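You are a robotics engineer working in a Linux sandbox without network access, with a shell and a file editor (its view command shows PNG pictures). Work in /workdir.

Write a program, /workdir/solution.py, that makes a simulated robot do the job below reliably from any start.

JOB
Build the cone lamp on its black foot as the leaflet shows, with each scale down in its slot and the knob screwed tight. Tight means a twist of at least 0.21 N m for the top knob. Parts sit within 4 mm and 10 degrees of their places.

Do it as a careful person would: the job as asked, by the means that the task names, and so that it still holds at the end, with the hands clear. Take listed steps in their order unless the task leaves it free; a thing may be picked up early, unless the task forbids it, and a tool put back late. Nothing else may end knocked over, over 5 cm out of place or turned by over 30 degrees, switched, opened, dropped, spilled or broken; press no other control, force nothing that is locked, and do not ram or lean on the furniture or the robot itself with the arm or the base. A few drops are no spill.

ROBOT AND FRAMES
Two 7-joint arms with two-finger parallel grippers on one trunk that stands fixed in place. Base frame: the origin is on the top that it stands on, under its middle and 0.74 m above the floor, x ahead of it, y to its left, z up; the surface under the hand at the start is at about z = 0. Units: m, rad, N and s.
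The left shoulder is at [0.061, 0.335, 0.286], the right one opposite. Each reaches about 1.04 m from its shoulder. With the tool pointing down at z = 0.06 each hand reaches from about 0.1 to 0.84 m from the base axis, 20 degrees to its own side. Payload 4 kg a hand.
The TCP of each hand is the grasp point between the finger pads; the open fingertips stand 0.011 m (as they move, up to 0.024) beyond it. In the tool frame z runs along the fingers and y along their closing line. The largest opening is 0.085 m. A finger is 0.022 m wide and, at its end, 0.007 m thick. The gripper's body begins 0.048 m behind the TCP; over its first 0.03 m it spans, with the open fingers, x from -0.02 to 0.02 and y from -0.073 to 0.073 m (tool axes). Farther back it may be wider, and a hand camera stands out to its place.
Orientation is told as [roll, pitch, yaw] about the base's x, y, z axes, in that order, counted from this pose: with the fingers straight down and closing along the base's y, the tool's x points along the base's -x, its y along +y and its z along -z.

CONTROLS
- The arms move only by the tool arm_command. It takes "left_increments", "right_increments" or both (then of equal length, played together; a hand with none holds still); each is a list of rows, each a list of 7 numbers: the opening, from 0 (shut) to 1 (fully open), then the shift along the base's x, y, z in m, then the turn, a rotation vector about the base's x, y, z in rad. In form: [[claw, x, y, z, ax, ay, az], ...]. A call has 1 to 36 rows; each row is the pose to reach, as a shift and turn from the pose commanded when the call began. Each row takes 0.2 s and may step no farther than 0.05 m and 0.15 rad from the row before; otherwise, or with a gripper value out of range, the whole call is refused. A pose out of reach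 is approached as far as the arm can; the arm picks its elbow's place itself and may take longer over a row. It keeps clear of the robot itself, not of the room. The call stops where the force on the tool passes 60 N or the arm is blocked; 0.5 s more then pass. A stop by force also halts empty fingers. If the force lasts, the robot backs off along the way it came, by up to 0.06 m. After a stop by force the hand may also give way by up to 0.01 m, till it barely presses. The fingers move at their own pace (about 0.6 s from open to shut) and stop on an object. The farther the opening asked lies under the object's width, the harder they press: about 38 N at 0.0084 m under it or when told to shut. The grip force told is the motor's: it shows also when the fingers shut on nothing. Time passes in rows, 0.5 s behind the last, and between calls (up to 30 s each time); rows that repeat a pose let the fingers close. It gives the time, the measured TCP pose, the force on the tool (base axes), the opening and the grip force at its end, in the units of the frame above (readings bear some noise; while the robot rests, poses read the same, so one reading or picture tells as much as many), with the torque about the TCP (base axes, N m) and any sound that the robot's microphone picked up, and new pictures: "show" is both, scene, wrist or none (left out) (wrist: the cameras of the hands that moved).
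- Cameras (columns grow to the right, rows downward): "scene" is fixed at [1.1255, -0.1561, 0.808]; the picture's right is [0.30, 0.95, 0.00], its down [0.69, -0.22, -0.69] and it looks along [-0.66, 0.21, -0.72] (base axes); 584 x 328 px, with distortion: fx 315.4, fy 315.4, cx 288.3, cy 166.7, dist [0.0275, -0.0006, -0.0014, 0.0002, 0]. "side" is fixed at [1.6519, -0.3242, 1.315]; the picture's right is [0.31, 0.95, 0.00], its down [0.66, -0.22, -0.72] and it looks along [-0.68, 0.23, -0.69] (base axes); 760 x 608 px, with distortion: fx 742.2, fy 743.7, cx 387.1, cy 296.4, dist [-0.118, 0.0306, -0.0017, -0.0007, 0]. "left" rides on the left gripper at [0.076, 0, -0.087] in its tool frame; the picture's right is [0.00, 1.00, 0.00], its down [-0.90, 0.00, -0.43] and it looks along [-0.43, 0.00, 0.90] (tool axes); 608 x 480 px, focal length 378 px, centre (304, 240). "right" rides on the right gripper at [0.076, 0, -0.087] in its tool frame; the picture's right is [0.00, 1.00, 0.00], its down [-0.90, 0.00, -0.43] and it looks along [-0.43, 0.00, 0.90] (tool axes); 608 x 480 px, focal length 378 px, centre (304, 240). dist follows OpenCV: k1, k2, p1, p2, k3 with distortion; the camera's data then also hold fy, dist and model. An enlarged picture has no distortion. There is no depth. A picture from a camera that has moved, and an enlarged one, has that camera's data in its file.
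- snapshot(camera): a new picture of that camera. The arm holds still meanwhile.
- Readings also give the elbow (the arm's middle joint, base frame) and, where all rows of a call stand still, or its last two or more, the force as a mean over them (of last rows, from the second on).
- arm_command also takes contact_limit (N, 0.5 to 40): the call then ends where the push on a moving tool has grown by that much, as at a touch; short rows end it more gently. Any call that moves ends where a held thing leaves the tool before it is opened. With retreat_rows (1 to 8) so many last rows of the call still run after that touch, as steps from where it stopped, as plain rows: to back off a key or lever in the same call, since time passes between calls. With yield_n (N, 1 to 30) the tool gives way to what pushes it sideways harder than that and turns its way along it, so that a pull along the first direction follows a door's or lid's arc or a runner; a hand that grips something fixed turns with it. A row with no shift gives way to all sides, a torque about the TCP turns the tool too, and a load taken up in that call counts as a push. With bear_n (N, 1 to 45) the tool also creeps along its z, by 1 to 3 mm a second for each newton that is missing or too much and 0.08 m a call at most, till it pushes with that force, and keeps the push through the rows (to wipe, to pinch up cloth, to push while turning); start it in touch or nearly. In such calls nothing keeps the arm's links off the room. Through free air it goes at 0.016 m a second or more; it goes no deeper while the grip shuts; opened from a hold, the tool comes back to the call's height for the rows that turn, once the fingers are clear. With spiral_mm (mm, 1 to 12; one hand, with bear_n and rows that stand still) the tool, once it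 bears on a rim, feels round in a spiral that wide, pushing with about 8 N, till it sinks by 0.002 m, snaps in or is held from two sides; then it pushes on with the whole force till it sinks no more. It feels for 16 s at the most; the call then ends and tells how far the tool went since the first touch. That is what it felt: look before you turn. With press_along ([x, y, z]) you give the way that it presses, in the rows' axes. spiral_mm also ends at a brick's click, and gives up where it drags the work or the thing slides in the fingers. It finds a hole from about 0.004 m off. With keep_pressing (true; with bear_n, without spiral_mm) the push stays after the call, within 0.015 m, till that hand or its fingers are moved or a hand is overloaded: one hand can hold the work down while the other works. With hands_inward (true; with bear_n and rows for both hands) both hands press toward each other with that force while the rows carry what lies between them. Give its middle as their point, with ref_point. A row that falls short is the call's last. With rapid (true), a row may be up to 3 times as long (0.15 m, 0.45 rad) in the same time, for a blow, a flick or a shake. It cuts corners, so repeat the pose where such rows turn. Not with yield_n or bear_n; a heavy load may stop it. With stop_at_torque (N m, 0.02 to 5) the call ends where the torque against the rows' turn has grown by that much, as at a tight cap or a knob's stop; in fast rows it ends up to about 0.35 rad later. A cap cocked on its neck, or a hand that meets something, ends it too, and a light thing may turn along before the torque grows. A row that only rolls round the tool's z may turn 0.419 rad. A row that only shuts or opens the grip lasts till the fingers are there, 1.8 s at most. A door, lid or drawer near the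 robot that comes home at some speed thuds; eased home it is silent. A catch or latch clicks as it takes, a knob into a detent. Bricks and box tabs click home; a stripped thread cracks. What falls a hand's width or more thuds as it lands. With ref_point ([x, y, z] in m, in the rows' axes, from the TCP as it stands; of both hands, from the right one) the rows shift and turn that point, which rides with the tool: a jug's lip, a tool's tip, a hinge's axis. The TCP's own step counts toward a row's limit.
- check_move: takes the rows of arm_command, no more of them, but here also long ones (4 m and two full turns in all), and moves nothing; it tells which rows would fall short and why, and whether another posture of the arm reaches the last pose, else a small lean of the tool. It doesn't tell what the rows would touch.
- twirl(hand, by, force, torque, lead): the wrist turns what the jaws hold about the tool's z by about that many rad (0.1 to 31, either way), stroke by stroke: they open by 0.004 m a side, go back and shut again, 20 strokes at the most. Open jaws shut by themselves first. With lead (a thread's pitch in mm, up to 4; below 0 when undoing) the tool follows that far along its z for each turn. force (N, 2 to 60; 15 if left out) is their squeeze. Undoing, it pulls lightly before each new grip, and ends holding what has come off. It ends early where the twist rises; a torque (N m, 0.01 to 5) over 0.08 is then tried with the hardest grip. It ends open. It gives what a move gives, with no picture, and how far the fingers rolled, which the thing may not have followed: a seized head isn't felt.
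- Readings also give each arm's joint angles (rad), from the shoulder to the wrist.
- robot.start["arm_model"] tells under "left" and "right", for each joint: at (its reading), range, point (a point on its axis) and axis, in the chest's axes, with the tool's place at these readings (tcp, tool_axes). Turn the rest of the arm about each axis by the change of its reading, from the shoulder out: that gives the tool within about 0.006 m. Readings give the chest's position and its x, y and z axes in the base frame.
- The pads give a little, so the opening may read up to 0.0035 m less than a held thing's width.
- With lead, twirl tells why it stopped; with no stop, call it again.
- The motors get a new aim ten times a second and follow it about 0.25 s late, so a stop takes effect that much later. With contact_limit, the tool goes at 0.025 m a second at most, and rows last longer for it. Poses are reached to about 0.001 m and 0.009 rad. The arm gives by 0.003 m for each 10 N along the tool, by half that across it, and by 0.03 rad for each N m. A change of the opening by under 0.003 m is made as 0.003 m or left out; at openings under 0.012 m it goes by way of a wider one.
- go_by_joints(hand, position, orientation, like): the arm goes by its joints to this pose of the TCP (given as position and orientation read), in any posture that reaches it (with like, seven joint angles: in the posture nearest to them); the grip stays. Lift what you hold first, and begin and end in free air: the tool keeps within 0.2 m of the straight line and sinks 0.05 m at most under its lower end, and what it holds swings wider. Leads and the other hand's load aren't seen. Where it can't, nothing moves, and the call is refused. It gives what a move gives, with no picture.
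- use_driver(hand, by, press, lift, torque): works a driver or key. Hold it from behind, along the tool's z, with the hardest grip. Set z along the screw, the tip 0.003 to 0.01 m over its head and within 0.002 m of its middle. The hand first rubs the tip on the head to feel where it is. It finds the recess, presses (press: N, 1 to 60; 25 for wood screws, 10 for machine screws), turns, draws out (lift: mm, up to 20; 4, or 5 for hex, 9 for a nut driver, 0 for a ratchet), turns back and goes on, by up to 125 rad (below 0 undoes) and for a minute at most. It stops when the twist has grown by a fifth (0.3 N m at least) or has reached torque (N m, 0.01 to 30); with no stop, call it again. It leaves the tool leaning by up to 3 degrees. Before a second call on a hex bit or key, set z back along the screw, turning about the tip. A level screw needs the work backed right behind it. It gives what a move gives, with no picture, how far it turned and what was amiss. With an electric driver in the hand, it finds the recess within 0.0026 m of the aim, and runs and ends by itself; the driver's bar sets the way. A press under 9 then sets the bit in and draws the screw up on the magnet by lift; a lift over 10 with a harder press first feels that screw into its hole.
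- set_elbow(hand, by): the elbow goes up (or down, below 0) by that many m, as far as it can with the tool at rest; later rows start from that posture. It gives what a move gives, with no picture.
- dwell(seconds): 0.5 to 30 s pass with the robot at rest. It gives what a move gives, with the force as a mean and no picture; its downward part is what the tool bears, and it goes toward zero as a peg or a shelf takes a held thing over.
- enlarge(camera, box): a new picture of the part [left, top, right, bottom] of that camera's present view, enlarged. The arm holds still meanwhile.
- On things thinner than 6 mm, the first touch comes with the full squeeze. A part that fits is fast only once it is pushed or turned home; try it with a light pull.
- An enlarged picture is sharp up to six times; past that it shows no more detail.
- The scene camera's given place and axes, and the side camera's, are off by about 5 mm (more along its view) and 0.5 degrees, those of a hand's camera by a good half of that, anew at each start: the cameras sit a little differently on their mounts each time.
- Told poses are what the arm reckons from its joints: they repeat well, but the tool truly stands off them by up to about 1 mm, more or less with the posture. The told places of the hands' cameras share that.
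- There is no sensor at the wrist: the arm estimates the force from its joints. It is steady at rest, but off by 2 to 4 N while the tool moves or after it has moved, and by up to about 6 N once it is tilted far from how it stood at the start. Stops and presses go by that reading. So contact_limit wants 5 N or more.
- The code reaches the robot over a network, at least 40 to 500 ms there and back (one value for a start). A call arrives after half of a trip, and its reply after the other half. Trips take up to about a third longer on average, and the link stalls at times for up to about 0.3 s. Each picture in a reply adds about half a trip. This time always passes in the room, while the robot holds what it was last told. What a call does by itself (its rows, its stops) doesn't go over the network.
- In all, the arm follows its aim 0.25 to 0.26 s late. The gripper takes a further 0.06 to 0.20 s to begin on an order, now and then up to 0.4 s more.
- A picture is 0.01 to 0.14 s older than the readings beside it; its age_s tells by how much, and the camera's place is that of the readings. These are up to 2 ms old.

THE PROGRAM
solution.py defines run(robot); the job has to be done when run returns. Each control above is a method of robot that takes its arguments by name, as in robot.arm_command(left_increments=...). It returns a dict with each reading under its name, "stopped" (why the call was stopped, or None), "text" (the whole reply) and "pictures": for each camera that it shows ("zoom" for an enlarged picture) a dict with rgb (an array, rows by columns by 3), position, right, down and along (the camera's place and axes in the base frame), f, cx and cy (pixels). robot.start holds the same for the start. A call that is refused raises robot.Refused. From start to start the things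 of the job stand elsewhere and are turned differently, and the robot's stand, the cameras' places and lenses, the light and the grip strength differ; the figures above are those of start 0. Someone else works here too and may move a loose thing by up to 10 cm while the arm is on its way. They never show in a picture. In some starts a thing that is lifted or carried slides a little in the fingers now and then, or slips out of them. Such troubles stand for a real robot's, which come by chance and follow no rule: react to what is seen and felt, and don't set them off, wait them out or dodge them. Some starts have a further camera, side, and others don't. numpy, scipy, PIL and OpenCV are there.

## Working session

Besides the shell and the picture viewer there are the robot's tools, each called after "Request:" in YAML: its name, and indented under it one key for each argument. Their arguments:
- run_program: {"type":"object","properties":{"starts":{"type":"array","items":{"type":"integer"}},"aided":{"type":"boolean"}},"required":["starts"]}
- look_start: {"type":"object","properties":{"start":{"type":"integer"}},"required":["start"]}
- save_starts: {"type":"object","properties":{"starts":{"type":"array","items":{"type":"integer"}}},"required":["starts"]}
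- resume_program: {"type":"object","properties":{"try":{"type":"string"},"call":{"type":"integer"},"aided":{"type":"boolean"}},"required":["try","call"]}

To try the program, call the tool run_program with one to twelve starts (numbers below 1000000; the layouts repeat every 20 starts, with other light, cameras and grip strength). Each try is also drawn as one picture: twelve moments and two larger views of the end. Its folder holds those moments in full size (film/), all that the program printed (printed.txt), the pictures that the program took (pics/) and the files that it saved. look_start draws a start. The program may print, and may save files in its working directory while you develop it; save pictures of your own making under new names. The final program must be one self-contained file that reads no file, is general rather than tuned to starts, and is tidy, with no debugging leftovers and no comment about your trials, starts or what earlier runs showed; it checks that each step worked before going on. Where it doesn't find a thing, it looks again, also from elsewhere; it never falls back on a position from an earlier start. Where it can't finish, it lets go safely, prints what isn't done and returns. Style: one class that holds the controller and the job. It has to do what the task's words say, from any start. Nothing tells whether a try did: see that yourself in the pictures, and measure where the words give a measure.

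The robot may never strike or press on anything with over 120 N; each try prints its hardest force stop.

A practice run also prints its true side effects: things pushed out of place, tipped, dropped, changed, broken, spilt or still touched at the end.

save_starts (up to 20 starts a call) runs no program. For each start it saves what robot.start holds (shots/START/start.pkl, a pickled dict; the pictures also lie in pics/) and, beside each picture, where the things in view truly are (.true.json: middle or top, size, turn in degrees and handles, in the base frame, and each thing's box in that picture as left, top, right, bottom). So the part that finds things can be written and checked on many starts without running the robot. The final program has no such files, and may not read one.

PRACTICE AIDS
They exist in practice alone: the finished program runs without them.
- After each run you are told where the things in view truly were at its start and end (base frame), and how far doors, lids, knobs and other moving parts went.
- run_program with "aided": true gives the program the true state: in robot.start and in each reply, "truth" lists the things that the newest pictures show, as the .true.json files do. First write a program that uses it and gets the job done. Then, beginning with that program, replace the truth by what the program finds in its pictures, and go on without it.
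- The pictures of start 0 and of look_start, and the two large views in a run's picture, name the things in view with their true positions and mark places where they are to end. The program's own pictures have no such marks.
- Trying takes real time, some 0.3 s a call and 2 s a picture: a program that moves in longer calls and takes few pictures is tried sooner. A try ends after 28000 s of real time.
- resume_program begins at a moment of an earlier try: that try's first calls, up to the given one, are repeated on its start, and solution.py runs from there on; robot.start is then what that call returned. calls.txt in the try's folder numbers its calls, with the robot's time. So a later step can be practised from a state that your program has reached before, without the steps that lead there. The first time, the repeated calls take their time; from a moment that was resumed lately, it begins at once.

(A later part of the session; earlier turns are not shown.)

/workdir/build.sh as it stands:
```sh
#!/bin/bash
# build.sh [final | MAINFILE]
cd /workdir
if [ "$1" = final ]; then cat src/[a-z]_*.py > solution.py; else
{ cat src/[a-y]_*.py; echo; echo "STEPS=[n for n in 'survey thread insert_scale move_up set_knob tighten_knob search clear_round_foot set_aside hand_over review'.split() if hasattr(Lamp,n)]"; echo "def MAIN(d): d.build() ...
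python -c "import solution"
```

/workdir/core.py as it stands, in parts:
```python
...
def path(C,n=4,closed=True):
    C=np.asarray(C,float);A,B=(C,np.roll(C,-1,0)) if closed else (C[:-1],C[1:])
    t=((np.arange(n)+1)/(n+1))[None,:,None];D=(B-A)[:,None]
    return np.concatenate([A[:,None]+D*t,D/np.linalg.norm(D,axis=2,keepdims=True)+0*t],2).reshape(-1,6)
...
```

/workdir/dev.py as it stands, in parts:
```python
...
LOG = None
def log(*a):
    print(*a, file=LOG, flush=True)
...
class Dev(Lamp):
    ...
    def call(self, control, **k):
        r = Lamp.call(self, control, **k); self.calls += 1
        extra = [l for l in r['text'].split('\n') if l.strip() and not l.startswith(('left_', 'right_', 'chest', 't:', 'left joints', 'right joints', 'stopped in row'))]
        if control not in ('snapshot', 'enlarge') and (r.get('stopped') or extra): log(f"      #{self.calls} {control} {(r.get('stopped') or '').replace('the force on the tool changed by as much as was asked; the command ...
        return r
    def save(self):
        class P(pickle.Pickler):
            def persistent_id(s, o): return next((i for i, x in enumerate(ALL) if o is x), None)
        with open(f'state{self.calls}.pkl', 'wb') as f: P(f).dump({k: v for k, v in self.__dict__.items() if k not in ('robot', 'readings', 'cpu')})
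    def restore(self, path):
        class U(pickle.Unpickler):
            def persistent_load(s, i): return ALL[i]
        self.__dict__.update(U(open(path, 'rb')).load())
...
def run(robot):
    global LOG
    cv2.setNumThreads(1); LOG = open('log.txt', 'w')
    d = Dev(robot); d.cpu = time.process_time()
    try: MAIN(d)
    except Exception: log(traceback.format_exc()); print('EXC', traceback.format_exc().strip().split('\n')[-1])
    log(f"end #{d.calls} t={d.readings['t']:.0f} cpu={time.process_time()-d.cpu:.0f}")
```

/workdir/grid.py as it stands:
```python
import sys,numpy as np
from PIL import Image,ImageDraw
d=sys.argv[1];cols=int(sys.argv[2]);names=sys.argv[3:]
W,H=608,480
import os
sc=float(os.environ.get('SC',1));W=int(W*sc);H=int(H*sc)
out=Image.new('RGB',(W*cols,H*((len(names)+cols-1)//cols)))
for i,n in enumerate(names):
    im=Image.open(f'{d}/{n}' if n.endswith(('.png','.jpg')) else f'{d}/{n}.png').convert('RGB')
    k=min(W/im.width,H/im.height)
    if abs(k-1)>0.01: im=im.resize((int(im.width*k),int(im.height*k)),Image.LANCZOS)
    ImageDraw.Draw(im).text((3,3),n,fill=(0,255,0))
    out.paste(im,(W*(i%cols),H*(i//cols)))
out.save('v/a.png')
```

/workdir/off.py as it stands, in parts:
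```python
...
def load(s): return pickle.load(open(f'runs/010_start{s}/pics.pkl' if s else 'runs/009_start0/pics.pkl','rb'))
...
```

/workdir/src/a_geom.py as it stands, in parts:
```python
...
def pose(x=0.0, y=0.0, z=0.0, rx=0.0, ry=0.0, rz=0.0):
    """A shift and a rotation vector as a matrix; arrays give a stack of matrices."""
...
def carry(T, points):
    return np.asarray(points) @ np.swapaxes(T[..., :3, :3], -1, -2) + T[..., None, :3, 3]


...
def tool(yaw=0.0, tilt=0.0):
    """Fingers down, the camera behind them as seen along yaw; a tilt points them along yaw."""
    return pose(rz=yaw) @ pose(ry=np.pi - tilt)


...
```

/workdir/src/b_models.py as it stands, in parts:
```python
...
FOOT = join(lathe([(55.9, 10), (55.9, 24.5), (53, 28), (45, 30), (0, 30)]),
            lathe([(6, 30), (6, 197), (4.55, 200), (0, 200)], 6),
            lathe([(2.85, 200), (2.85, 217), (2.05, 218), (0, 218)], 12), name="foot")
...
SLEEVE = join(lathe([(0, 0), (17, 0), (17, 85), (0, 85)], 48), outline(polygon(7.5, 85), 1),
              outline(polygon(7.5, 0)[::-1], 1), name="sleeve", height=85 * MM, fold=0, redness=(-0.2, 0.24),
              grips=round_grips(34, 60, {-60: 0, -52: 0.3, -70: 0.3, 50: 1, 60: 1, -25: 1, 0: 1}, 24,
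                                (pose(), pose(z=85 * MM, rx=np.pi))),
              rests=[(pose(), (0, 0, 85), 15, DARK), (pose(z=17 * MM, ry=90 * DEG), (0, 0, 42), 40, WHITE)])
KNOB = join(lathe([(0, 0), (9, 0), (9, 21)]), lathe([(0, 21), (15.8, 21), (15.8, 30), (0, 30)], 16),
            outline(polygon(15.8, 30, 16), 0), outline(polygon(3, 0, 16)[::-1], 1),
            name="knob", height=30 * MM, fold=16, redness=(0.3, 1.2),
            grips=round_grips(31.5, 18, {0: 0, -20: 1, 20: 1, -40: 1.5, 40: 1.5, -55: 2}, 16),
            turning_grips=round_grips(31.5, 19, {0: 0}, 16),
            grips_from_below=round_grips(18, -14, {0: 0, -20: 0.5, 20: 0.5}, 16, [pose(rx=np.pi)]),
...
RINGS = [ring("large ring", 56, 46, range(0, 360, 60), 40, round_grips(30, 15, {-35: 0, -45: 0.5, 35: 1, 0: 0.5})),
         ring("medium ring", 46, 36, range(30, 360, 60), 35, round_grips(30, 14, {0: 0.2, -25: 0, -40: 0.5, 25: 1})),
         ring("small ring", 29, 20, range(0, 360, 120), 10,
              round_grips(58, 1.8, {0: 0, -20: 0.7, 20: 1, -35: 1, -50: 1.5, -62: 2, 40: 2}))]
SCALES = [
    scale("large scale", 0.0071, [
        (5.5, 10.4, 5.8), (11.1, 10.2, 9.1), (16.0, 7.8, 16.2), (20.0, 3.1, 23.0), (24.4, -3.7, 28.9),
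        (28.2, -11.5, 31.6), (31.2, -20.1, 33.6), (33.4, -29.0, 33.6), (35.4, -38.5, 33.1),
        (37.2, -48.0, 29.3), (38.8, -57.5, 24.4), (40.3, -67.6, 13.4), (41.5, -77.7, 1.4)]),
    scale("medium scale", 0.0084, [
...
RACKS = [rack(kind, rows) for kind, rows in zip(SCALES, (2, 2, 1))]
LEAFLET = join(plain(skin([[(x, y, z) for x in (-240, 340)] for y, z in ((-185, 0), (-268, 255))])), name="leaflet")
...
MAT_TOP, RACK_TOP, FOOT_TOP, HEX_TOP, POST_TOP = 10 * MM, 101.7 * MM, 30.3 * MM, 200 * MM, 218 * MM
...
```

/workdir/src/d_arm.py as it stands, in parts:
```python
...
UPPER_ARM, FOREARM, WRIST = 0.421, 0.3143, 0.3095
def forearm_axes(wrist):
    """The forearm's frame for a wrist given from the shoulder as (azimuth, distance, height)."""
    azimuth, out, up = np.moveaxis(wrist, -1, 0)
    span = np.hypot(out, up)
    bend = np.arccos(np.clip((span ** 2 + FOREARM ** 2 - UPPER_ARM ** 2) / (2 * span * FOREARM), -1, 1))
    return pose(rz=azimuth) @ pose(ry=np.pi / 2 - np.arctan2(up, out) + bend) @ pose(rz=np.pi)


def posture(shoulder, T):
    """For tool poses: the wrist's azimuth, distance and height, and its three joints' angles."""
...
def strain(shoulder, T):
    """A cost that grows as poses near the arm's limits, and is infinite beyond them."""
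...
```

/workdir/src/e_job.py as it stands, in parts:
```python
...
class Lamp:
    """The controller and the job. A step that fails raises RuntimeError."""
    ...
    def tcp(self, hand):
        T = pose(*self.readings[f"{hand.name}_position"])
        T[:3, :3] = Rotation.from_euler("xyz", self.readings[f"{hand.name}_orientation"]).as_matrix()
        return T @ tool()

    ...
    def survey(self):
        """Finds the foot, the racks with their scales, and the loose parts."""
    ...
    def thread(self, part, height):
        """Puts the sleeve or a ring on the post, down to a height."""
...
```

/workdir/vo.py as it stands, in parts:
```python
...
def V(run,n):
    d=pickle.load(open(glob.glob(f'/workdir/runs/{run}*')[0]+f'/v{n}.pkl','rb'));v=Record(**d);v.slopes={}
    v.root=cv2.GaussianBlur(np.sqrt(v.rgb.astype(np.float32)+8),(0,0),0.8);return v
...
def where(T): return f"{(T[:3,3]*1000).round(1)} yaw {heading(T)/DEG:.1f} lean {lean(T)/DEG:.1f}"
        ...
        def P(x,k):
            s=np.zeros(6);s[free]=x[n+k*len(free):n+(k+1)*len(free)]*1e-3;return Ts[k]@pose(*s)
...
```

```bash
cd /workdir && grep -v "hardest press of base, trunk or arm so far: 48 N'\]$" runs/024_start13/log.txt > /tmp/l13; n=$(grep -n -m1 "hardest press" runs/024_start13/log.txt | cut -d: -f1); sed -n "$((n-16)),$((n+2))p" runs/024_start13/log.txt | cut -c1-220; echo ....; grep -A40 '^set_aside' /tmp/l13 | grep -v "^    feel" | cut -c1-200 | sed -n 12,50p; grep -l "hardest press" runs/024*/log.txt
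```

```text
    locate sleeve v21 [-0.9 -0.1  0.2 -0.  -0.  -0. ] share 0.85 n 68
    refine held v22 [-1.8  0.4  1.1 -0.   1.3 -0.2] share 0.65 n 286
    locate held v22 [-1.9  0.2  1.2  1.7  1.3 -2.8] share 0.77 n 284
    feel #99 True off [0.4 0.9 0.7] F [1.3 0.  2.1] M [-0.7 -0.8 -0.7]
    feel #100 True off [0.2 0.5 1. ] F [2.2 1.  1.9] M [-2.5  1.6  0. ]
    feel #101 True off [0.1 0.6 1.8] F [ 0.4 -1.   3.7] M [-2.9  1.9 -0.1]
    feel #102 True off [0.1 0.6 0.2] F [ 0.8 -0.5  0.7] M [-2.8  1.7 -0.2]
    feel #104 True off [0.2 0.1 0.3] F [-1.1 -1.3 -0.2] M [-1.7  0.9 -1.7]
    locate large ring v23 [ 0.3  0.4 -0.5  0.  -0.   3.3] share 0.96 n 384
clear_round_foot medium ring #107 t=199 cpu=15
   plan medium ring at [ 541.1 -173.3   10.1] yaw 15.1 lean 0.5: right cost 0.1 tool lean 25 lift [ 0.  0. 45.] posture [ 0.6  0.9 -2.2]
clear_round_foot small ring #107 t=199 cpu=15
   plan small ring at [409.7 123.8   8.5] yaw 113.4 lean 0.7: left cost 78.2 tool lean 40 lift [74.4 -9.5 12. ] posture [-0.2  1.5 -0.2]
set_aside small ring #107 t=199 cpu=15
   plan small ring at [409.7 123.8   8.5] yaw 113.4 lean 0.7: right cost 4.4 tool lean 62 lift [ 59.9 -45.1  12. ] posture [ 0.9  1.5 -2.4]
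   plan small ring at [409.7 123.8   8.5] yaw 113.4 lean 0.7: right cost 4.4 tool lean 62 lift [ 59.9 -45.1  12. ] posture [ 0.9  1.5 -2.4]
      #109 arm_command  ['the right upper arm leant on something, up to 48 N', 'hardest press of base, trunk or arm so far: 47 N']
    locate small ring v24 [-0.3  0.2  1.1  0.6  0.3  0.1] share 0.98 n 204
      #111 arm_command  ['the right upper arm leant on something, up to 48 N', 'hardest press of base, trunk or arm so far: 48 N']
....
   plan knob at [536.7 258.7  33.1] yaw 12.6 lean 179.7: none
hand_over knob #124 t=233 cpu=17
   plan knob at [536.7 258.7  33.1] yaw 12.6 lean 179.7: left cost 0.6 tool lean 0 lift [ 0.  0. 45.] posture [-0.   0.7  1.2]
    locate knob v26 [-0.2  0.5 -1.4  0.4  0.4 -1.2] share 0.57 n 149
    grip True w 17.6 f 21.9 F [-0.1 -1.  -0.5]
    refine held v27 [-0.2 -0.1  0.4  0.7  0.3  0.1] share 0.49 n 121
    locate held v27 [-1.6 -0.5  2.2 -0.4  2.4  0.1] share 0.54 n 125
    locate knob v28 [ 0.6  0.4  1.  -0.2 -0.7 -0.8] share 0.89 n 123
    grip True w 31.3 f 24.0 F [-1.  -2.6  3.2]
    refine held v29 [-0.3 -0.3 -0.4  0.1 -0.9  0.3] share 0.70 n 120
    locate held v29 [-0.3 -0.3 -0.3  0.1 -0.9  0.6] share 0.72 n 120
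insert_scale large ring #162 t=307 cpu=17
   plan large scale at [ 637.3 -311.2  101.7] yaw -44.9 lean 0.0: right cost 0.1 tool lean 0 lift [ 0.  0. 45.] posture [0.  1.1 0.8]
    locate large scale v30 [ 0.7 -0.3  0.2  0.2  0.1  0.2] share 0.64 n 118
    grip True w 12.0 f 22.6 F [ 0.  -0.4  1.2]
    locate large ring v31 [-1.1  1.7 -0.2 -0.   0.  -0.1] share 0.67 n 125
    refine held v31 [-0.3 -0.2  0.2  0.1  0.2 -0.2] share 0.78 n 115
    locate held v31 [-0.5 -0.2  0.5  0.1  0.3 -0.3] share 0.79 n 115
    locate large ring v32 [-0.1  0.4 -0.1 -0.   0.  -0.1] share 0.72 n 131
    refine held v32 [-0.1 -0.3  0.3 -0.1 -0.1 -0. ] share 0.76 n 117
    locate held v32 [-0.1 -0.4  0.4 -0.1 -0.   0. ] share 0.77 n 116
    locate large ring v33 [-0.1 -0.2  0.2  0.  -0.  -0.3] share 0.73 n 303
    refine large scale v33 [ 0.2 -0.3 -0.1  0.2  0.   0.1] share 0.78 n 118
runs/024_start13/log.txt
```

```bash
cd /workdir && grep -B9 -A7 "locate held v47 \[-6.8" runs/024_start*/log.txt | cut -d/ -f2- | cut -c1-200; echo; grep -B7 -A9 "locate held v110" runs/024_start16/log.txt | cut -c1-200; echo; grep -B3 -A4 "^search" runs/024_start5/log.txt runs/024_start12/log.txt -h | cut -c1-170
```

```text
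024_start8/log.txt-    refine large scale v44 [ 0.2 -0.3  0.1 -0.1  0.1  0.7] share 0.77 n 119
024_start8/log.txt-thread medium ring #269 t=495 cpu=20
024_start8/log.txt-   plan medium ring at [ 511.8 -213.1   10.8] yaw 20.6 lean 0.5: right cost 0.2 tool lean 24 lift [ 0.  0. 45.] posture [ 0.4  1.  -2.4]
024_start8/log.txt-    locate medium ring v45 [-0.3  0.3 -0.2  0.6  0.3 -0.2] share 0.96 n 312
024_start8/log.txt-    feel #274 True off [-0.3  0.3 -0.6] F [ 1.7 -1.   0.3] M [2.6 2.3 0.4]
024_start8/log.txt-    grip True w 28.8 f 25.4 F [ 2.  -1.2  0.2]
024_start8/log.txt-    feel #276 True off [-0.   0.5  0. ] F [ 1.6 -1.6 -0.6] M [ 1.8  2.2 -1.6]
024_start8/log.txt-    locate large ring v46 [-0.4 -0.4  0.5  0.1 -0.  -0.3] share 0.74 n 213
024_start8/log.txt-    refine held v47 [ 0.8 -0.3  0.3  0.2 -1.2 -0.1] share 0.08 n 287
024_start8/log.txt:    locate held v47 [-6.8 -0.2 13.9  0.2 -0.   0.2] share 0.85 n 285
024_start8/log.txt-    feel #284 True off [ 0.2 -0.  -0.2] F [ 0.8 -0.4 -1.7] M [ 2.8 -0.2  1.4]
024_start8/log.txt-    feel #285 True off [ 0.3 -0.1 -0.2] F [ 0.7 -0.6 -1.2] M [2.8 2.4 1.5]
024_start8/log.txt-    feel #286 True off [ 0.1 -0.1  2.2] F [-0.3 -1.8  3.5] M [5.  2.8 0.4]
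024_start8/log.txt-    feel #287 True off [ 0.1 -0.1  0.1] F [ 0.8 -1.  -0.1] M [5.  2.5 0.5]
024_start8/log.txt-    feel #289 True off [ 0.2 -0.4 -0.4] F [ 1.1 -0.4 -0.6] M [ 1.6  1.4 -1.4]
024_start8/log.txt-    locate medium ring v48 [ 0.   0.3 -0.3  0.   0.   0. ] share 0.90 n 385
024_start8/log.txt-insert_scale medium ring #292 t=536 cpu=21

   plan small ring at [516.5 177.4  11.6] yaw 52.0 lean 1.4: left cost 0.0 tool lean 1 lift [ 0.  0. 45.] posture [-0.   0.7 -0.1]
    locate small ring v108 [ 0.6 -0.5 -1.   0.3 -1.6 -0.1] share 0.93 n 204
    feel #565 True off [0.1 0.1 0.3] F [ 0.1 -0.2  0.1] M [0.2 0.3 0.8]
    grip True w 56.0 f 34.3 F [ 0.4  0.1 -0.1]
    feel #567 True off [0.5 0.4 0.1] F [-0.5  0.  -0.6] M [ 0.1  0.1 -0.6]
    locate medium ring v109 [ 0.7 -0.8  0.2  0.  -0.  -0. ] share 0.66 n 191
    refine held v110 [ 0.2 -2.   0.3 -0.4 -0.5 -0. ] share 0.57 n 190
    locate held v110 [-7.7 -1.8  4.9  0.4  6.   0.1] share 0.30 n 191
    feel #575 True off [ 0.3  0.2 -0. ] F [-0.3 -1.  -0.8] M [ 1.6 -0.3  1. ]
    feel #576 True off [ 0.6 -0.1  2.4] F [0.2 0.7 2.7] M [0.6 1.  0.8]
    feel #577 True off [ 0.6 -0.1  0.1] F [ 0.7  0.2 -0.5] M [-0.1  0.9  0.8]
    feel #579 True off [0.2 0.4 0. ] F [-0.2 -0.4  0.7] M [-0.2 -0.5 -1. ]
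    locate small ring v111 [-0.8 -0.3  0.3  0.  -0.   0.5] share 0.84 n 201
insert_scale small ring #582 t=987 cpu=34
   plan small scale at [344.  123.6 101.7] yaw -44.9 lean 0.0: left cost 0.2 tool lean 0 lift [ 0.  0. 45.] posture [0.  0.7 0.1]
    locate small scale v112 [ 0.6  0.3  0.1  0.1 -0.6 -0.1] share 0.76 n 104
    feel #587 True off [ 0.7 -0.   0.3] F [ 0.2 -0.1  0.8] M [-0.6  0.2  1.1]

thread sleeve #55 t=95 cpu=12
   plan sleeve at [672.6  57.   18.9] yaw 135.9 lean 90.3: left cost 0.8 tool lean 21 lift [ 0.  0. 45.] posture [0.4 0.7 1.5]
    locate sleeve v16 [ 1.5 -0.4 -0.4  0.2 -0.1  3. ] share 0.00 n 160
search sleeve #59 t=112 cpu=13
    detect sleeve v17 [673.2  56.6  16.6] yaw 116.7 lean 88.9 share 0.72 n 162
   plan sleeve at [673.2  56.6  16.6] yaw 116.7 lean 88.9: left cost 0.8 tool lean 24 lift [ 0.  0. 45.] posture [0.5 0.6 1.4]
    locate sleeve v18 [ 0.8 -0.   0.5 -0.2  1.  -3.9] share 0.00 n 160
search sleeve #67 t=128 cpu=13
    detect sleeve v19 [672.9  57.2  16.7] yaw 6.5 lean 88.8 share 0.72 n 161
   plan sleeve at [672.9  57.2  16.7] yaw 6.5 lean 88.8: left cost 0.8 tool lean 24 lift [ 0.  0. 45.] posture [-0.4  1.3 -0.7]
    locate sleeve v20 [-1.4 -0.8  0.4 -0.6  1.8  3.4] share 0.87 n 160
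    feel #77 True off [-0.1 -0.  -0.1] F [ 0.1  0.5 -0.3] M [-0.6  0.9  2.2]
--
thread small ring #409 t=652 cpu=24
   plan small ring at [513.1  46.2  10.5] yaw 14.7 lean 0.7: left cost 0.1 tool lean 1 lift [ 0.  0. 45.] posture [-0.   0.8 -0.8]
    locate small ring v64 [-2.9  6.8 -7.6 -1.  -1.1 -0.9] share 0.05 n 204
search small ring #415 t=663 cpu=24
    detect small ring v65 [ 282.2 -110.     5. ] yaw 112.5 lean 0.0 share 0.00 n 0
    detect small ring v67 [366.1 -15.5   5.1] yaw 52.5 lean 0.5 share 0.45 n 53
    detect small ring v69 [543.3 -12.   10.3] yaw 28.6 lean 0.5 share 0.92 n 961
   plan small ring at [543.3 -12.   10.3] yaw 28.6 lean 0.5: left cost 0.1 tool lean 1 lift [ 0.  0. 45.] posture [-0.   0.9 -0.1]
```

```bash
cd /workdir && ls runs/024_start13/film; cat > x1.py <<'E'
def MAIN(d):
    r = d.readings
    log({k: v for k, v in r.items() if k.startswith('right')})
    for cam in ('scene', 'side'):
        try: Image.fromarray(d.robot.snapshot(camera=cam)['pictures'][cam]['rgb']).save(cam + '.png')
        except Exception as e: log(e)
E
./build.sh x1.py
```

```text
00_0s.png
01_42s.png
02_89s.png
03_136s.png
04_191s.png
05_266s.png
06_410s.png
07_570s.png
08_705s.png
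09_825s.png
10_1019s.png
11_1154s.png
```

Request:
resume_program:
  try: "024_start13"
  call: 111

```text
start 13: the program ran to its end; ended at 208 s after 2 calls; force stops 0; side effects: lamp leaflet is still touched; picture: runs/025_start13/film.png
truly, at the start (base frame, m): light sleeve middle [0.635, 0.069, 0.052], turned -137.0 degrees; large lamp ring middle [0.651, -0.064, 0.029], turned 135.0 degrees; large veneer scale middle [0.743, -0.135, 0.069], turned 135.0 degrees; large veneer scale middle [0.673, -0.206, 0.069], turned 135.0 degrees; large veneer scale middle [0.602, -0.277, 0.069], turned 135.0 degrees; large veneer scale middle [0.791, -0.183, 0.069], turned -45.0 degrees; large veneer scale middle [0.72, -0.253, 0.069], turned -45.0 degrees; large veneer scale middle [0.65, -0.324, 0.069], turned -45.0 degrees; medium lamp ring middle [0.541, -0.173, 0.027], turned 135.0 degrees; medium veneer scale middle [0.28, 0.328, 0.078], turned 135.0 degrees; medium veneer scale middle [0.209, 0.258, 0.078], turned 135.0 degrees; medium veneer scale middle [0.138, 0.187, 0.078], turned 135.0 degrees; medium veneer scale middle [0.335, 0.273, 0.078], turned -45.0 degrees; medium veneer scale middle [0.265, 0.202, 0.078], turned -45.0 degrees; medium veneer scale middle [0.194, 0.131, 0.078], turned -45.0 degrees; small lamp ring middle [0.409, 0.124, 0.014], turned 113.0 degrees
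truly, at the end (base frame, m): light sleeve middle [0.436, -0.03, 0.072], turned -145.0 degrees; large lamp ring middle [0.436, -0.029, 0.134], turned -166.0 degrees; large veneer scale middle [0.743, -0.135, 0.069], turned 135.0 degrees; large veneer scale middle [0.673, -0.206, 0.069], turned 135.0 degrees; large veneer scale middle [0.602, -0.277, 0.069], turned 135.0 degrees; large veneer scale middle [0.791, -0.183, 0.069], turned -45.0 degrees; large veneer scale middle [0.72, -0.254, 0.069], turned -45.0 degrees; large veneer scale middle [0.65, -0.324, 0.069], turned -45.0 degrees; medium lamp ring middle [0.541, -0.173, 0.027], turned 135.0 degrees; medium veneer scale middle [0.28, 0.328, 0.078], turned 135.0 degrees; medium veneer scale middle [0.209, 0.257, 0.078], turned 135.0 degrees; medium veneer scale middle [0.138, 0.187, 0.078], turned 135.0 degrees; medium veneer scale middle [0.335, 0.273, 0.078], turned -45.0 degrees; medium veneer scale middle [0.265, 0.202, 0.078], turned -45.0 degrees; medium veneer scale middle [0.194, 0.131, 0.078], turned -45.0 degrees; small lamp ring middle [0.409, 0.124, 0.014], turned 113.0 degrees
```

```bash
cd /workdir && cat runs/025*/log.txt; ls runs/025*
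```

```text
{'right_position': [0.4808, 0.072, 0.0453], 'right_orientation': [0.012, 1.075, -0.627], 'right_force': [-1.2, -1.6, 0.4], 'right_wrist_torque': [-0.53, 0.23, -0.23], 'right_opening': 0.0693, 'right_finger_force': 0.0, 'right_joint angles': [0.23, 1.442, -0.438, 0.71, -0.457, 1.621, 2.201], 'right_elbow': [0.4672, -0.2411, 0.3432], "right joints allow a turn about the tool's z of": [5.411, -1.047]}
end #0 t=207 cpu=0
calls.txt
film
film.png
log.txt
pics
printed.txt
scene.png
side.png
solution.py
```

```bash
cd /workdir && python grid.py runs/025_start13 2 scene side; python - <<'E'
from vo import *
import pickle
sh=np.array([0.0605,-0.3354,0.2857])
T=pose(0.4808,0.072,0.0453); T[:3,:3]=Rotation.from_euler('xyz',[0.012,1.075,-0.627]).as_matrix(); T=T@tool()
six_=posture(sh,T); print(six_)
W=T[:3,3]-WRIST*T[:3,2]; F=forearm_axes(six_[:3]); print('wrist',W,'elbow',W-FOREARM*F[:3,2])
v=V('024_start13',24)
L=dict(v.things)['leaflet']; print(where(L)); print(carry(L,np.array([[-.24,-.185,0],[.34,-.185,0],[-.24,-.268,.255],[.34,-.268,.255]])))
E
```

```text
[ 0.37  0.68 -0.09  0.85  1.73 -2.33]
wrist [ 0.7  -0.09  0.19] elbow [ 0.45 -0.19  0.36]
[466.7   0.3   0. ] yaw -44.9 lean 0.0
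[[ 0.17  0.04  0.  ]
 [ 0.58 -0.37  0.  ]
 [ 0.11 -0.02  0.26]
 [ 0.52 -0.43  0.26]]
```

View /workdir/v/a.png

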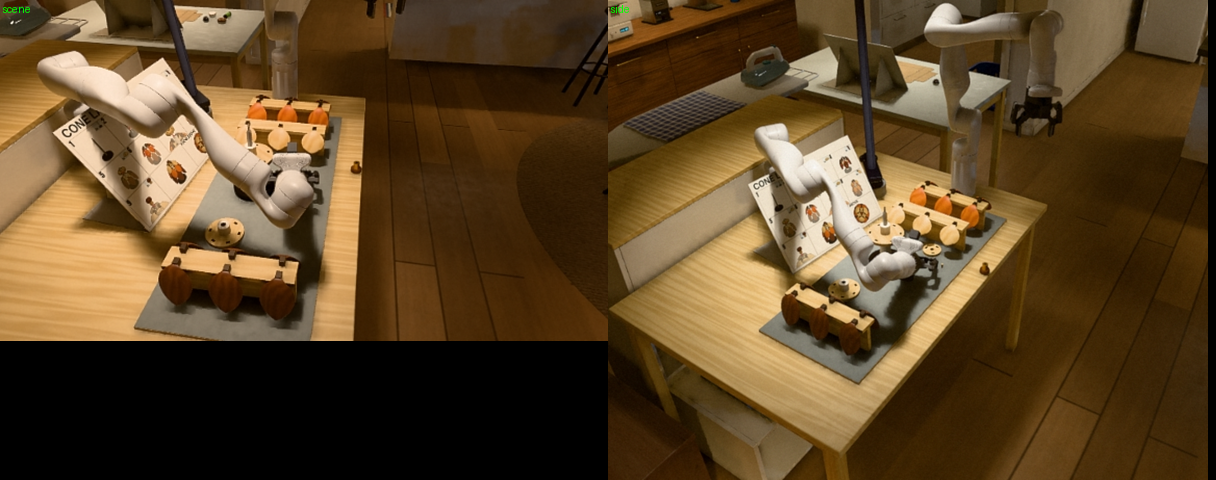

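```bash
cd /workdir && python - <<'E'
import json,glob,numpy as np,cv2
fs=sorted(glob.glob('runs/025_start13/pics/*.json')); print(fs)
def ray(f,u):
    c=json.load(open(f)); K=np.array([[c['f'],0,c['cx']],[0,c.get('fy',c['f']),c['cy']],[0,0,1]])
    p=cv2.undistortPoints(np.array([[u]],float),K,np.array(c.get('dist',[0]*5),float))[0,0]
    d=p[0]*np.array(c['right'])+p[1]*np.array(c['down'])+np.array(c['along']); return np.array(c['position']),d/np.linalg.norm(d)
sc=[f for f in fs if 'scene' in f][-1]; sd=[f for f in fs if 'side' in f][-1]
for a,b in (((163,58),(240,136)),((152,231),(188,272))):
    R=[ray(sc,np.array(a)/1.041),ray(sd,np.array(b)/.7895)]
    A=sum(np.eye(3)-np.outer(d,d) for o,d in R); B=sum((np.eye(3)-np.outer(d,d))@o for o,d in R); P=np.linalg.solve(A,B); print(P,[np.linalg.norm(np.cross(P-o,d)) for o,d in R],'u,v',(P[0]-P[1])/2**.5,(P[0]+P[1])/2**.5)
o,d=ray(sc,np.array((152,231))/1.041); P=o-d*o[2]/d[2]; print('foot corner',P,(P[0]-P[1])/2**.5,(P[0]+P[1])/2**.5)
E
grep -h -A3 "^thread sleeve" runs/024_start7/log.txt | cut -c1-250 | head -12; sed -n 56,60p runs/024_start7/calls.txt; python - <<'E'
import pickle,sys
sys.path.insert(0,'/workdir')
from vo import *
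E
```

```text
['runs/025_start13/pics/140_scene.json', 'runs/025_start13/pics/141_side.json']
[ 0.09581077 -0.08811025  0.29075061] [np.float64(0.0009890054701524387), np.float64(0.0009890054701524097)] u,v 0.1300518064425119 0.005445090657549965
[ 0.44224154 -0.30478375  0.03155883] [np.float64(0.002743915899044302), np.float64(0.0027439158990442123)] u,v 0.5282266448432226 0.09719733569389509
foot corner [ 0.40525779 -0.29894151  0.        ] 0.4979440959214859 0.0751769631663451
thread sleeve #55 t=87 cpu=12
   plan sleeve at [478.6 222.6  10. ] yaw 4.8 lean 0.1: left cost 0.5 tool lean 60 lift [ 0.  0. 45.] posture [-0.7  1.5  2.7]
      #58 arm_command  ['left hand out of reach, approached as far as the arm can: row 4 (row 4: joint 1, 6 at its end (1 is at the shoulder); short by 0.011 m and 0.07 rad)']
  RECOVER RuntimeError: the left hand was stopped on its way
thread sleeve #58 t=102 cpu=13
   plan sleeve at [478.6 222.6  10. ] yaw 4.8 lean 0.1: left cost 0.5 tool lean 60 lift [ 0.  0. 45.] posture [-0.7  1.5  2.7]
      #60 arm_command  ['left hand out of reach, approached as far as the arm can: row 1 (row 1: joint 1, 6 at its end (1 is at the shoulder); short by 0.011 m and 0.07 rad)']
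  RECOVER RuntimeError: the left hand was stopped on its way
thread sleeve #60 t=104 cpu=14
   plan sleeve at [478.6 222.6  10. ] yaw 4.8 lean 0.1: left cost 0.5 tool lean 60 lift [ 0.  0. 45.] posture [-0.7  1.5  2.7]
      #62 arm_command  ['left hand out of reach, approached as far as the arm can: row 1 (row 1: joint 1, 6 at its end (1 is at the shoulder); short by 0.01 m and 0.052 rad)']
  RECOVER RuntimeError: the left hand was stopped on its way
56 97.9 s arm_command
57 100.5 s arm_command
58 101.9 s arm_command
59 103.5 s arm_command
60 104.3 s arm_command
```

```bash
cd /workdir && cat > x1.py <<'E'
def MAIN(d):
    d.restore('/workdir/runs/024_start7/state55.pkl'); d.calls = 55
    self = d; np.set_printoptions(precision=2)
    log(d.robot.start.get('arm_model'))
    def move(hand, poses, **o):
        for ch in np.array_split(poses, len(poses) // 5 + 1):
            r = Lamp.move(self, hand, ch, **o)
            log(hand.name, where(ch[-1]), 'pred', posture(hand.shoulder, ch[-1]), 'strain', strain(hand.shoulder, ch[-1]).round(1), 'real', np.array(self.readings[hand.name + '_joint angles']))
            if not r: return r
        return True
    self.move = move
    self.thread(self.sleeve, FOOT_TOP)
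E
./build.sh x1.py; python - <<'E'
import pickle,numpy as np
s=pickle.load(open('/workdir/shots/0/start.pkl','rb'))
for h in('left','right'):
    m=s['arm_model'][h]
    js=m['joints'] if isinstance(m,dict) and 'joints' in m else m
    print(h,[j['range'] for j in js])
E
```

```text
Traceback (most recent call last):
  File "<stdin>", line 6, in <module>
TypeError: string indices must be integers, not 'str'
```

Request:
resume_program:
  try: "024_start7"
  call: 55

```text
start 7: the program ran to its end; ended at 87 s after 0 calls; force stops 0; side effects: none; picture: runs/026_start7/film.png
truly, at the start (base frame, m): light sleeve middle [0.479, 0.223, 0.052], turned -56.0 degrees; large lamp ring middle [0.625, -0.112, 0.029], turned -37.0 degrees; large veneer scale middle [0.743, -0.135, 0.069], turned 135.0 degrees; large veneer scale middle [0.673, -0.206, 0.069], turned 135.0 degrees; large veneer scale middle [0.602, -0.277, 0.069], turned 135.0 degrees; large veneer scale middle [0.791, -0.183, 0.069], turned -45.0 degrees; large veneer scale middle [0.72, -0.254, 0.069], turned -45.0 degrees; large veneer scale middle [0.65, -0.324, 0.069], turned -45.0 degrees; medium lamp ring middle [0.504, -0.189, 0.027], turned 150.0 degrees; medium veneer scale middle [0.28, 0.328, 0.078], turned 135.0 degrees; medium veneer scale middle [0.209, 0.258, 0.078], turned 135.0 degrees; medium veneer scale middle [0.138, 0.187, 0.078], turned 135.0 degrees; medium veneer scale middle [0.335, 0.273, 0.078], turned -45.0 degrees; medium veneer scale middle [0.265, 0.202, 0.078], turned -45.0 degrees; medium veneer scale middle [0.194, 0.131, 0.078], turned -45.0 degrees; small lamp ring middle [0.556, 0.055, 0.014], turned -167.0 degrees
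truly, at the end (base frame, m): light sleeve middle [0.479, 0.223, 0.052], turned -56.0 degrees; large lamp ring middle [0.625, -0.112, 0.029], turned -37.0 degrees; large veneer scale middle [0.743, -0.135, 0.069], turned 135.0 degrees; large veneer scale middle [0.673, -0.206, 0.069], turned 135.0 degrees; large veneer scale middle [0.602, -0.277, 0.069], turned 135.0 degrees; large veneer scale middle [0.791, -0.183, 0.069], turned -45.0 degrees; large veneer scale middle [0.72, -0.254, 0.069], turned -45.0 degrees; large veneer scale middle [0.65, -0.324, 0.069], turned -45.0 degrees; medium lamp ring middle [0.504, -0.189, 0.027], turned 150.0 degrees; medium veneer scale middle [0.28, 0.328, 0.078], turned 135.0 degrees; medium veneer scale middle [0.209, 0.258, 0.078], turned 135.0 degrees; medium veneer scale middle [0.138, 0.187, 0.078], turned 135.0 degrees; medium veneer scale middle [0.335, 0.273, 0.078], turned -45.0 degrees; medium veneer scale middle [0.265, 0.202, 0.078], turned -45.0 degrees; medium veneer scale middle [0.194, 0.131, 0.078], turned -45.0 degrees; small lamp ring middle [0.556, 0.055, 0.014], turned -167.0 degrees
EXC AttributeError: Can't get local object 'MAIN.<locals>.move'
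```

```bash
cd /workdir && tail -n +2 runs/026*/log.txt | grep -v '^  File\|\^\^' | cut -c1-200 | head -24
```

```text
thread sleeve #55 t=87 cpu=0
Traceback (most recent call last):
AttributeError: Can't get local object 'MAIN.<locals>.move'

end #55 t=87 cpu=0
```

```bash
cd /workdir && cat >> vo.py <<'E'
ALL = [FOOT, SLEEVE, KNOB, LEAFLET, *RINGS, *SCALES, *(r.board for r in RACKS)]
def state(run,n):
    class U(pickle.Unpickler):
        def persistent_load(s,i): return ALL[i]
    d=Lamp.__new__(Lamp); d.__dict__.update(U(open(glob.glob(f'/workdir/runs/{run}*')[0]+f'/state{n}.pkl','rb')).load()); return d
E
python - <<'E'
from vo import *
s=pickle.load(open('/workdir/shots/0/start.pkl','rb'))
m=s['arm_model']['left']; print(m.keys() if isinstance(m,dict) else type(m)); print(str(m)[:900])
d=state('024_start7',55)
class Stop(Exception): pass
def move(hand,poses,**o):
    for T in poses[::max(1,len(poses)//12)]: print(hand.name,where(T),posture(hand.shoulder,T),strain(hand.shoulder,T).round(1))
    print(len(poses)); hand.aim=poses[-1]; return True
d.move=move
def stop(*a): raise Stop
d.inspect=stop
try: d.thread(d.sleeve,FOOT_TOP)
except Stop: pass
E
```

```text
dict_keys(['at', 'range', 'point', 'axis', 'slides', 'tcp', 'tool_axes'])
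{'at': [0.09512, 0.27018, -0.42394, 1.56957, 0.1138, 1.32645, 2.60839], 'range': [[-3.05433, 3.05433], [-2.19911, 2.19911], [-3.05433, 3.05433], [0.03491, 2.53073], [-3.05433, 3.05433], [-2.04204, 2.04204], [-3.05433, 3.05433]], 'point': [[0.06, 0.33, -0.1283], [0.0605, 0.3354, 0.0], [0.117, 0.3364, 0.2028], [0.1699, 0.3255, 0.4062], [0.341, 0.2172, 0.3565], [0.4294, 0.1648, 0.3308], [0.4293, 0.1648, 0.1634]], 'axis': [[0.0, 0.0, -1.0], [0.095, 0.9955, 0.0], [0.2657, -0.0254, 0.9637], [0.4811, 0.8697, -0.1098], [0.8357, -0.4929, -0.2421], [0.5081, 0.8613, 0.0005], [0.0, 0.0005, -1.0]], 'slides': [False, False, False, False, False, False, False], 'tcp': [0.4293, 0.1649, 0.0213], 'tool_axes': [[-1.0, -0.0002, 0.0], [-0.0002, 1.0, 0.0005], [0.0, 0.0005, -1.0]]}
left [415.9  -5.6 409. ] yaw -45.0 lean 155.0 [-0.76  0.36  0.4  -0.01  1.09  0.03] 0.0
1
left [437.5  12.7 404.2] yaw -51.8 lean 157.7 [-0.66  0.38  0.4  -0.08  1.15  0.26] 0.0
left [451.9  32.3 394.1] yaw -57.8 lean 160.2 [-0.57  0.4   0.4  -0.15  1.21  0.46] 0.0
left [460.8  52.5 380.7] yaw -63.3 lean 162.1 [-0.49  0.41  0.39 -0.2   1.27  0.65] 0.0
left [465.6  73.7 364.9] yaw -68.8 lean 162.8 [-0.41  0.43  0.37 -0.26  1.32  0.85] 0.0
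left [468.2  93.1 350.8] yaw -73.9 lean 161.6 [-0.33  0.44  0.36 -0.32  1.38  1.03] 0.0
left [471.5 111.3 340.2] yaw -78.9 lean 158.8 [-0.26  0.46  0.34 -0.37  1.43  1.2 ] 0.0
left [473.2 129.3 329.5] yaw -83.7 lean 154.9 [-0.18  0.47  0.32 -0.43  1.48  1.38] 0.0
left [473.5 146.  319.4] yaw -87.8 lean 150.4 [-0.11  0.49  0.3  -0.48  1.53  1.55] 0.0
left [473.  161.2 309.9] yaw -91.5 lean 145.6 [-0.04  0.5   0.28 -0.53  1.57  1.71] 0.0
left [472.5 176.2 300.4] yaw -95.0 lean 140.4 [ 0.02  0.51  0.25 -0.58  1.62  1.86] 0.0
left [473.  191.4 291.2] yaw -98.6 lean 134.8 [ 0.09  0.52  0.22 -0.62  1.66  2.02] 0.0
left [474.9 204.6 283.6] yaw -102.4 lean 129.9 [ 0.14  0.54  0.2  -0.66  1.7   2.15] 0.0
left [479.1 220.2 275.7] yaw -108.0 lean 124.5 [ 0.21  0.55  0.17 -0.71  1.74  2.29] 0.1
left [484.4 234.4 269.2] yaw -115.1 lean 120.0 [ 0.26  0.56  0.14 -0.74  1.78  2.41] 0.1
left [484.4 234.4 246.8] yaw -115.1 lean 120.0 [ 0.26  0.56  0.12 -0.74  1.74  2.45] 0.1
left [484.4 234.4 224.4] yaw -115.1 lean 120.0 [ 0.26  0.56  0.09 -0.73  1.7   2.48] 0.0
left [484.4 234.4 202. ] yaw -115.1 lean 120.0 [ 0.26  0.56  0.07 -0.73  1.67  2.52] 0.0
left [484.4 234.4 179.5] yaw -115.1 lean 120.0 [ 0.26  0.56  0.05 -0.73  1.63  2.55] 0.0
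left [484.4 234.4 157.1] yaw -115.1 lean 120.0 [ 0.26  0.56  0.03 -0.73  1.6   2.58] 0.0
left [484.4 234.4 134.7] yaw -115.1 lean 120.0 [ 0.26  0.56  0.   -0.73  1.57  2.6 ] 0.1
20
```

```bash
cd /workdir && cat > x1.py <<'E'
def _move(self, hand, poses, **o):
    for ch in np.array_split(poses, len(poses) // 4 + 1):
        r = Lamp.move(self, hand, ch, **o)
        log(hand.name, where(ch[-1]), 'pred', posture(hand.shoulder, ch[-1]).round(2).tolist(), 'real', self.readings[hand.name + '_joint angles'], self.readings[hand.name + '_elbow'])
        if not r: return r
    return True
Dev.move = _move
def MAIN(d):
    d.restore('/workdir/runs/024_start7/state55.pkl'); d.calls = 55
    log(d.readings['left_joint angles'], d.readings['right_joint angles'])
    d.grasp = None
    del d.grasp
    def stop(*a): raise RuntimeError('stop')
    Dev.inspect = stop
    d.thread(d.sleeve, FOOT_TOP)
E
./build.sh x1.py
```

```text
(no output)
```

Request:
resume_program:
  try: "024_start7"
  call: 55

```text
start 7: the program ran to its end; ended at 94 s after 5 calls; force stops 0; side effects: none; picture: runs/027_start7/film.png
truly, at the start (base frame, m): light sleeve middle [0.479, 0.223, 0.052], turned -56.0 degrees; large lamp ring middle [0.625, -0.112, 0.029], turned -37.0 degrees; large veneer scale middle [0.743, -0.135, 0.069], turned 135.0 degrees; large veneer scale middle [0.673, -0.206, 0.069], turned 135.0 degrees; large veneer scale middle [0.602, -0.277, 0.069], turned 135.0 degrees; large veneer scale middle [0.791, -0.183, 0.069], turned -45.0 degrees; large veneer scale middle [0.72, -0.254, 0.069], turned -45.0 degrees; large veneer scale middle [0.65, -0.324, 0.069], turned -45.0 degrees; medium lamp ring middle [0.504, -0.189, 0.027], turned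 150.0 degrees; medium veneer scale middle [0.28, 0.328, 0.078], turned 135.0 degrees; medium veneer scale middle [0.209, 0.258, 0.078], turned 135.0 degrees; medium veneer scale middle [0.138, 0.187, 0.078], turned 135.0 degrees; medium veneer scale middle [0.335, 0.273, 0.078], turned -45.0 degrees; medium veneer scale middle [0.265, 0.202, 0.078], turned -45.0 degrees; medium veneer scale middle [0.194, 0.131, 0.078], turned -45.0 degrees; small lamp ring middle [0.556, 0.055, 0.014], turned -167.0 degrees
truly, at the end (base frame, m): light sleeve middle [0.479, 0.223, 0.052], turned -56.0 degrees; large lamp ring middle [0.625, -0.112, 0.029], turned -37.0 degrees; large veneer scale middle [0.743, -0.135, 0.069], turned 135.0 degrees; large veneer scale middle [0.673, -0.206, 0.069], turned 135.0 degrees; large veneer scale middle [0.602, -0.277, 0.069], turned 135.0 degrees; large veneer scale middle [0.791, -0.183, 0.069], turned -45.0 degrees; large veneer scale middle [0.72, -0.254, 0.069], turned -45.0 degrees; large veneer scale middle [0.65, -0.324, 0.069], turned -45.0 degrees; medium lamp ring middle [0.504, -0.189, 0.027], turned 150.0 degrees; medium veneer scale middle [0.28, 0.328, 0.078], turned 135.0 degrees; medium veneer scale middle [0.209, 0.258, 0.078], turned 135.0 degrees; medium veneer scale middle [0.138, 0.187, 0.078], turned 135.0 degrees; medium veneer scale middle [0.335, 0.273, 0.078], turned -45.0 degrees; medium veneer scale middle [0.265, 0.202, 0.078], turned -45.0 degrees; medium veneer scale middle [0.194, 0.131, 0.078], turned -45.0 degrees; small lamp ring middle [0.556, 0.055, 0.014], turned -167.0 degrees
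EXC RuntimeError: the left hand was stopped on its way
```

```bash
cd /workdir && cat runs/027*/log.txt | grep -v '^  File\|\^\^' | cut -c1-220 | head -16
```

```text
[-1.475, -0.278, -1.847, 1.485, -0.445, 1.182, 0.431] [-0.037, 0.131, 0.251, 1.421, -0.031, 1.592, 0.461]
thread sleeve #55 t=87 cpu=0
   plan sleeve at [478.6 222.6  10. ] yaw 4.8 lean 0.1: left cost 0.5 tool lean 60 lift [ 0.  0. 45.] posture [-0.7  1.5  2.7]
left [415.9  -5.6 409. ] yaw -45.0 lean 155.0 pred [-0.76, 0.36, 0.4, -0.01, 1.09, 0.03] real [-1.475, -0.279, -1.847, 1.485, -0.445, 1.182, 0.431] [0.0351, 0.2101, 0.6891]
left [465.6  73.7 364.9] yaw -68.8 lean 162.8 pred [-0.41, 0.43, 0.37, -0.26, 1.32, 0.85] real [-2.121, -0.414, -2.094, 1.377, -0.658, 1.508, 1.218] [0.1381, 0.1741, 0.6691]
left [473.5 146.  319.4] yaw -87.8 lean 150.4 pred [-0.11, 0.49, 0.3, -0.48, 1.53, 1.55] real [-2.601, -0.553, -2.297, 1.358, -0.787, 1.772, 1.876] [0.2451, 0.2, 0.6412]
left [473.  191.4 291.2] yaw -98.6 lean 134.8 pred [0.09, 0.52, 0.22, -0.62, 1.66, 2.02] real [-2.887, -0.684, -2.414, 1.372, -0.874, 1.936, 2.313] [0.3159, 0.2461, 0.609]
      #60 arm_command  ['left hand out of reach, approached as far as the arm can: row 3 (row 3: joint 1, 6 at its end (1 is at the shoulder); short by 0.011 m and 0.07 rad)']
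left [484.4 234.4 269.2] yaw -115.1 lean 120.0 pred [0.26, 0.56, 0.14, -0.74, 1.78, 2.41] real [-3.06, -0.808, -2.468, 1.361, -0.948, 2.047, 2.611] [0.3649, 0.2879, 0.5739]
Traceback (most recent call last):
```

```bash
cd /workdir
python - <<'E'
import pickle,numpy as np
for k in range(20):
    s=pickle.load(open(f'/workdir/shots/{k}/start.pkl','rb')); print(k,np.round(s['left_joint angles'][:4],1),np.round(s['right_joint angles'][:4],1),end=' | ' if k%2==0 else '\n')
E
python - <<'E'
p='/workdir/dev.py'; s=open(p).read()
s=s.replace("""        extra = [l for""","""        if control == 'arm_command':
            h = self.hands['right_increments' in k]
            print(self.calls, h.name, *r[h.name + '_joint angles'], '|', *r[h.name + '_position'], '|', *posture(h.shoulder, self.tcp(h)).round(2), '|', *r[h.name + '_elbow'], file=JOINTS, flush=True)
        extra = [l for""")
s=s.replace("'stopped in row'))]","'stopped in row', 'hardest press'))]")
s=s.replace("global LOG\n","global LOG, JOINTS\n    JOINTS = open('joints.txt', 'w')\n")
open(p,'w').write(s)
E
cat > x1.py <<'E'
def MAIN(d):
    d.survey()
E
./build.sh x1.py
```

```text
0 [ 0.1  0.3 -0.4  1.6] [-0.   0.4 -0.7  1.5] | 1 [-0.5  0.6 -1.2  1.4] [-0.2  0.2 -0.7  1.5]
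2 [ 0.5  0.  -0.   1.6] [-0.2  0.3 -0.8  1.6] | 3 [-0.2  0.3 -0.8  1.6] [-0.1  0.3 -0.8  1.5]
4 [-0.1  0.2 -0.6  1.6] [ 0.3  0.2 -0.4  1.4] | 5 [-0.5  0.3 -1.   1.6] [-0.2  0.2 -0.7  1.5]
6 [-0.1  0.2 -0.6  1.6] [ 0.2  0.1 -0.4  1.5] | 7 [-0.6  0.7 -1.5  1.5] [ 0.1  0.4 -0.7  1.5]
8 [-0.2  0.3 -0.9  1.5] [-0.4  0.4 -0.9  1.5] | 9 [-0.5  0.6 -1.2  1.5] [-0.2  0.3 -0.7  1.4]
10 [ 0.   0.2 -0.5  1.6] [-0.5  0.3 -1.1  1.5] | 11 [-0.   0.4 -0.7  1.5] [-0.2  0.3 -0.7  1.5]
12 [ 0.   0.3 -0.6  1.5] [-0.5  0.4 -1.   1.4] | 13 [-0.6  0.5 -1.4  1.6] [-0.   0.3 -0.6  1.5]
14 [-0.5  0.5 -1.1  1.4] [ 0.2  0.1 -0.4  1.5] | 15 [-0.3  0.4 -0.7  1.5] [-0.1  0.3 -0.6  1.6]
16 [-0.4  0.3 -0.9  1.7] [-0.1  0.4 -0.8  1.5] | 17 [ 0.3  0.  -0.2  1.6] [ 0.3  0.2 -0.4  1.5]
18 [-0.4  0.6 -1.1  1.4] [ 0.   0.3 -0.5  1.5] | 19 [-0.4  0.4 -1.2  1.5] [-0.4  0.5 -1.1  1.4]
```

Request:
run_program:
  starts: [7]

```text
start 7: the program ran to its end; ended at 87 s after 55 calls; force stops 0; side effects: none; picture: runs/028_start7/film.png
truly, at the start (base frame, m): light sleeve middle [0.479, 0.223, 0.052], turned -56.0 degrees; large lamp ring middle [0.625, -0.112, 0.029], turned -37.0 degrees; large veneer scale middle [0.743, -0.135, 0.069], turned 135.0 degrees; large veneer scale middle [0.673, -0.206, 0.069], turned 135.0 degrees; large veneer scale middle [0.602, -0.277, 0.069], turned 135.0 degrees; large veneer scale middle [0.791, -0.183, 0.069], turned -45.0 degrees; large veneer scale middle [0.72, -0.254, 0.069], turned -45.0 degrees; large veneer scale middle [0.65, -0.324, 0.069], turned -45.0 degrees; medium lamp ring middle [0.504, -0.189, 0.027], turned 150.0 degrees; medium veneer scale middle [0.28, 0.328, 0.078], turned 135.0 degrees; medium veneer scale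 middle [0.209, 0.258, 0.078], turned 135.0 degrees; medium veneer scale middle [0.138, 0.187, 0.078], turned 135.0 degrees; medium veneer scale middle [0.335, 0.273, 0.078], turned -45.0 degrees; medium veneer scale middle [0.265, 0.202, 0.078], turned -45.0 degrees; medium veneer scale middle [0.194, 0.131, 0.078], turned -45.0 degrees; small lamp ring middle [0.556, 0.055, 0.014], turned -167.0 degrees
truly, at the end (base frame, m): light sleeve middle [0.479, 0.223, 0.052], turned -56.0 degrees; large lamp ring middle [0.625, -0.112, 0.029], turned -37.0 degrees; large veneer scale middle [0.743, -0.135, 0.069], turned 135.0 degrees; large veneer scale middle [0.673, -0.206, 0.069], turned 135.0 degrees; large veneer scale middle [0.602, -0.277, 0.069], turned 135.0 degrees; large veneer scale middle [0.791, -0.183, 0.069], turned -45.0 degrees; large veneer scale middle [0.72, -0.254, 0.069], turned -45.0 degrees; large veneer scale middle [0.65, -0.324, 0.069], turned -45.0 degrees; medium lamp ring middle [0.504, -0.189, 0.027], turned 150.0 degrees; medium veneer scale middle [0.28, 0.328, 0.078], turned 135.0 degrees; medium veneer scale middle [0.209, 0.258, 0.078], turned 135.0 degrees; medium veneer scale middle [0.138, 0.187, 0.078], turned 135.0 degrees; medium veneer scale middle [0.335, 0.273, 0.078], turned -45.0 degrees; medium veneer scale middle [0.265, 0.202, 0.078], turned -45.0 degrees; medium veneer scale middle [0.194, 0.131, 0.078], turned -45.0 degrees; small lamp ring middle [0.556, 0.055, 0.014], turned -167.0 degrees
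```

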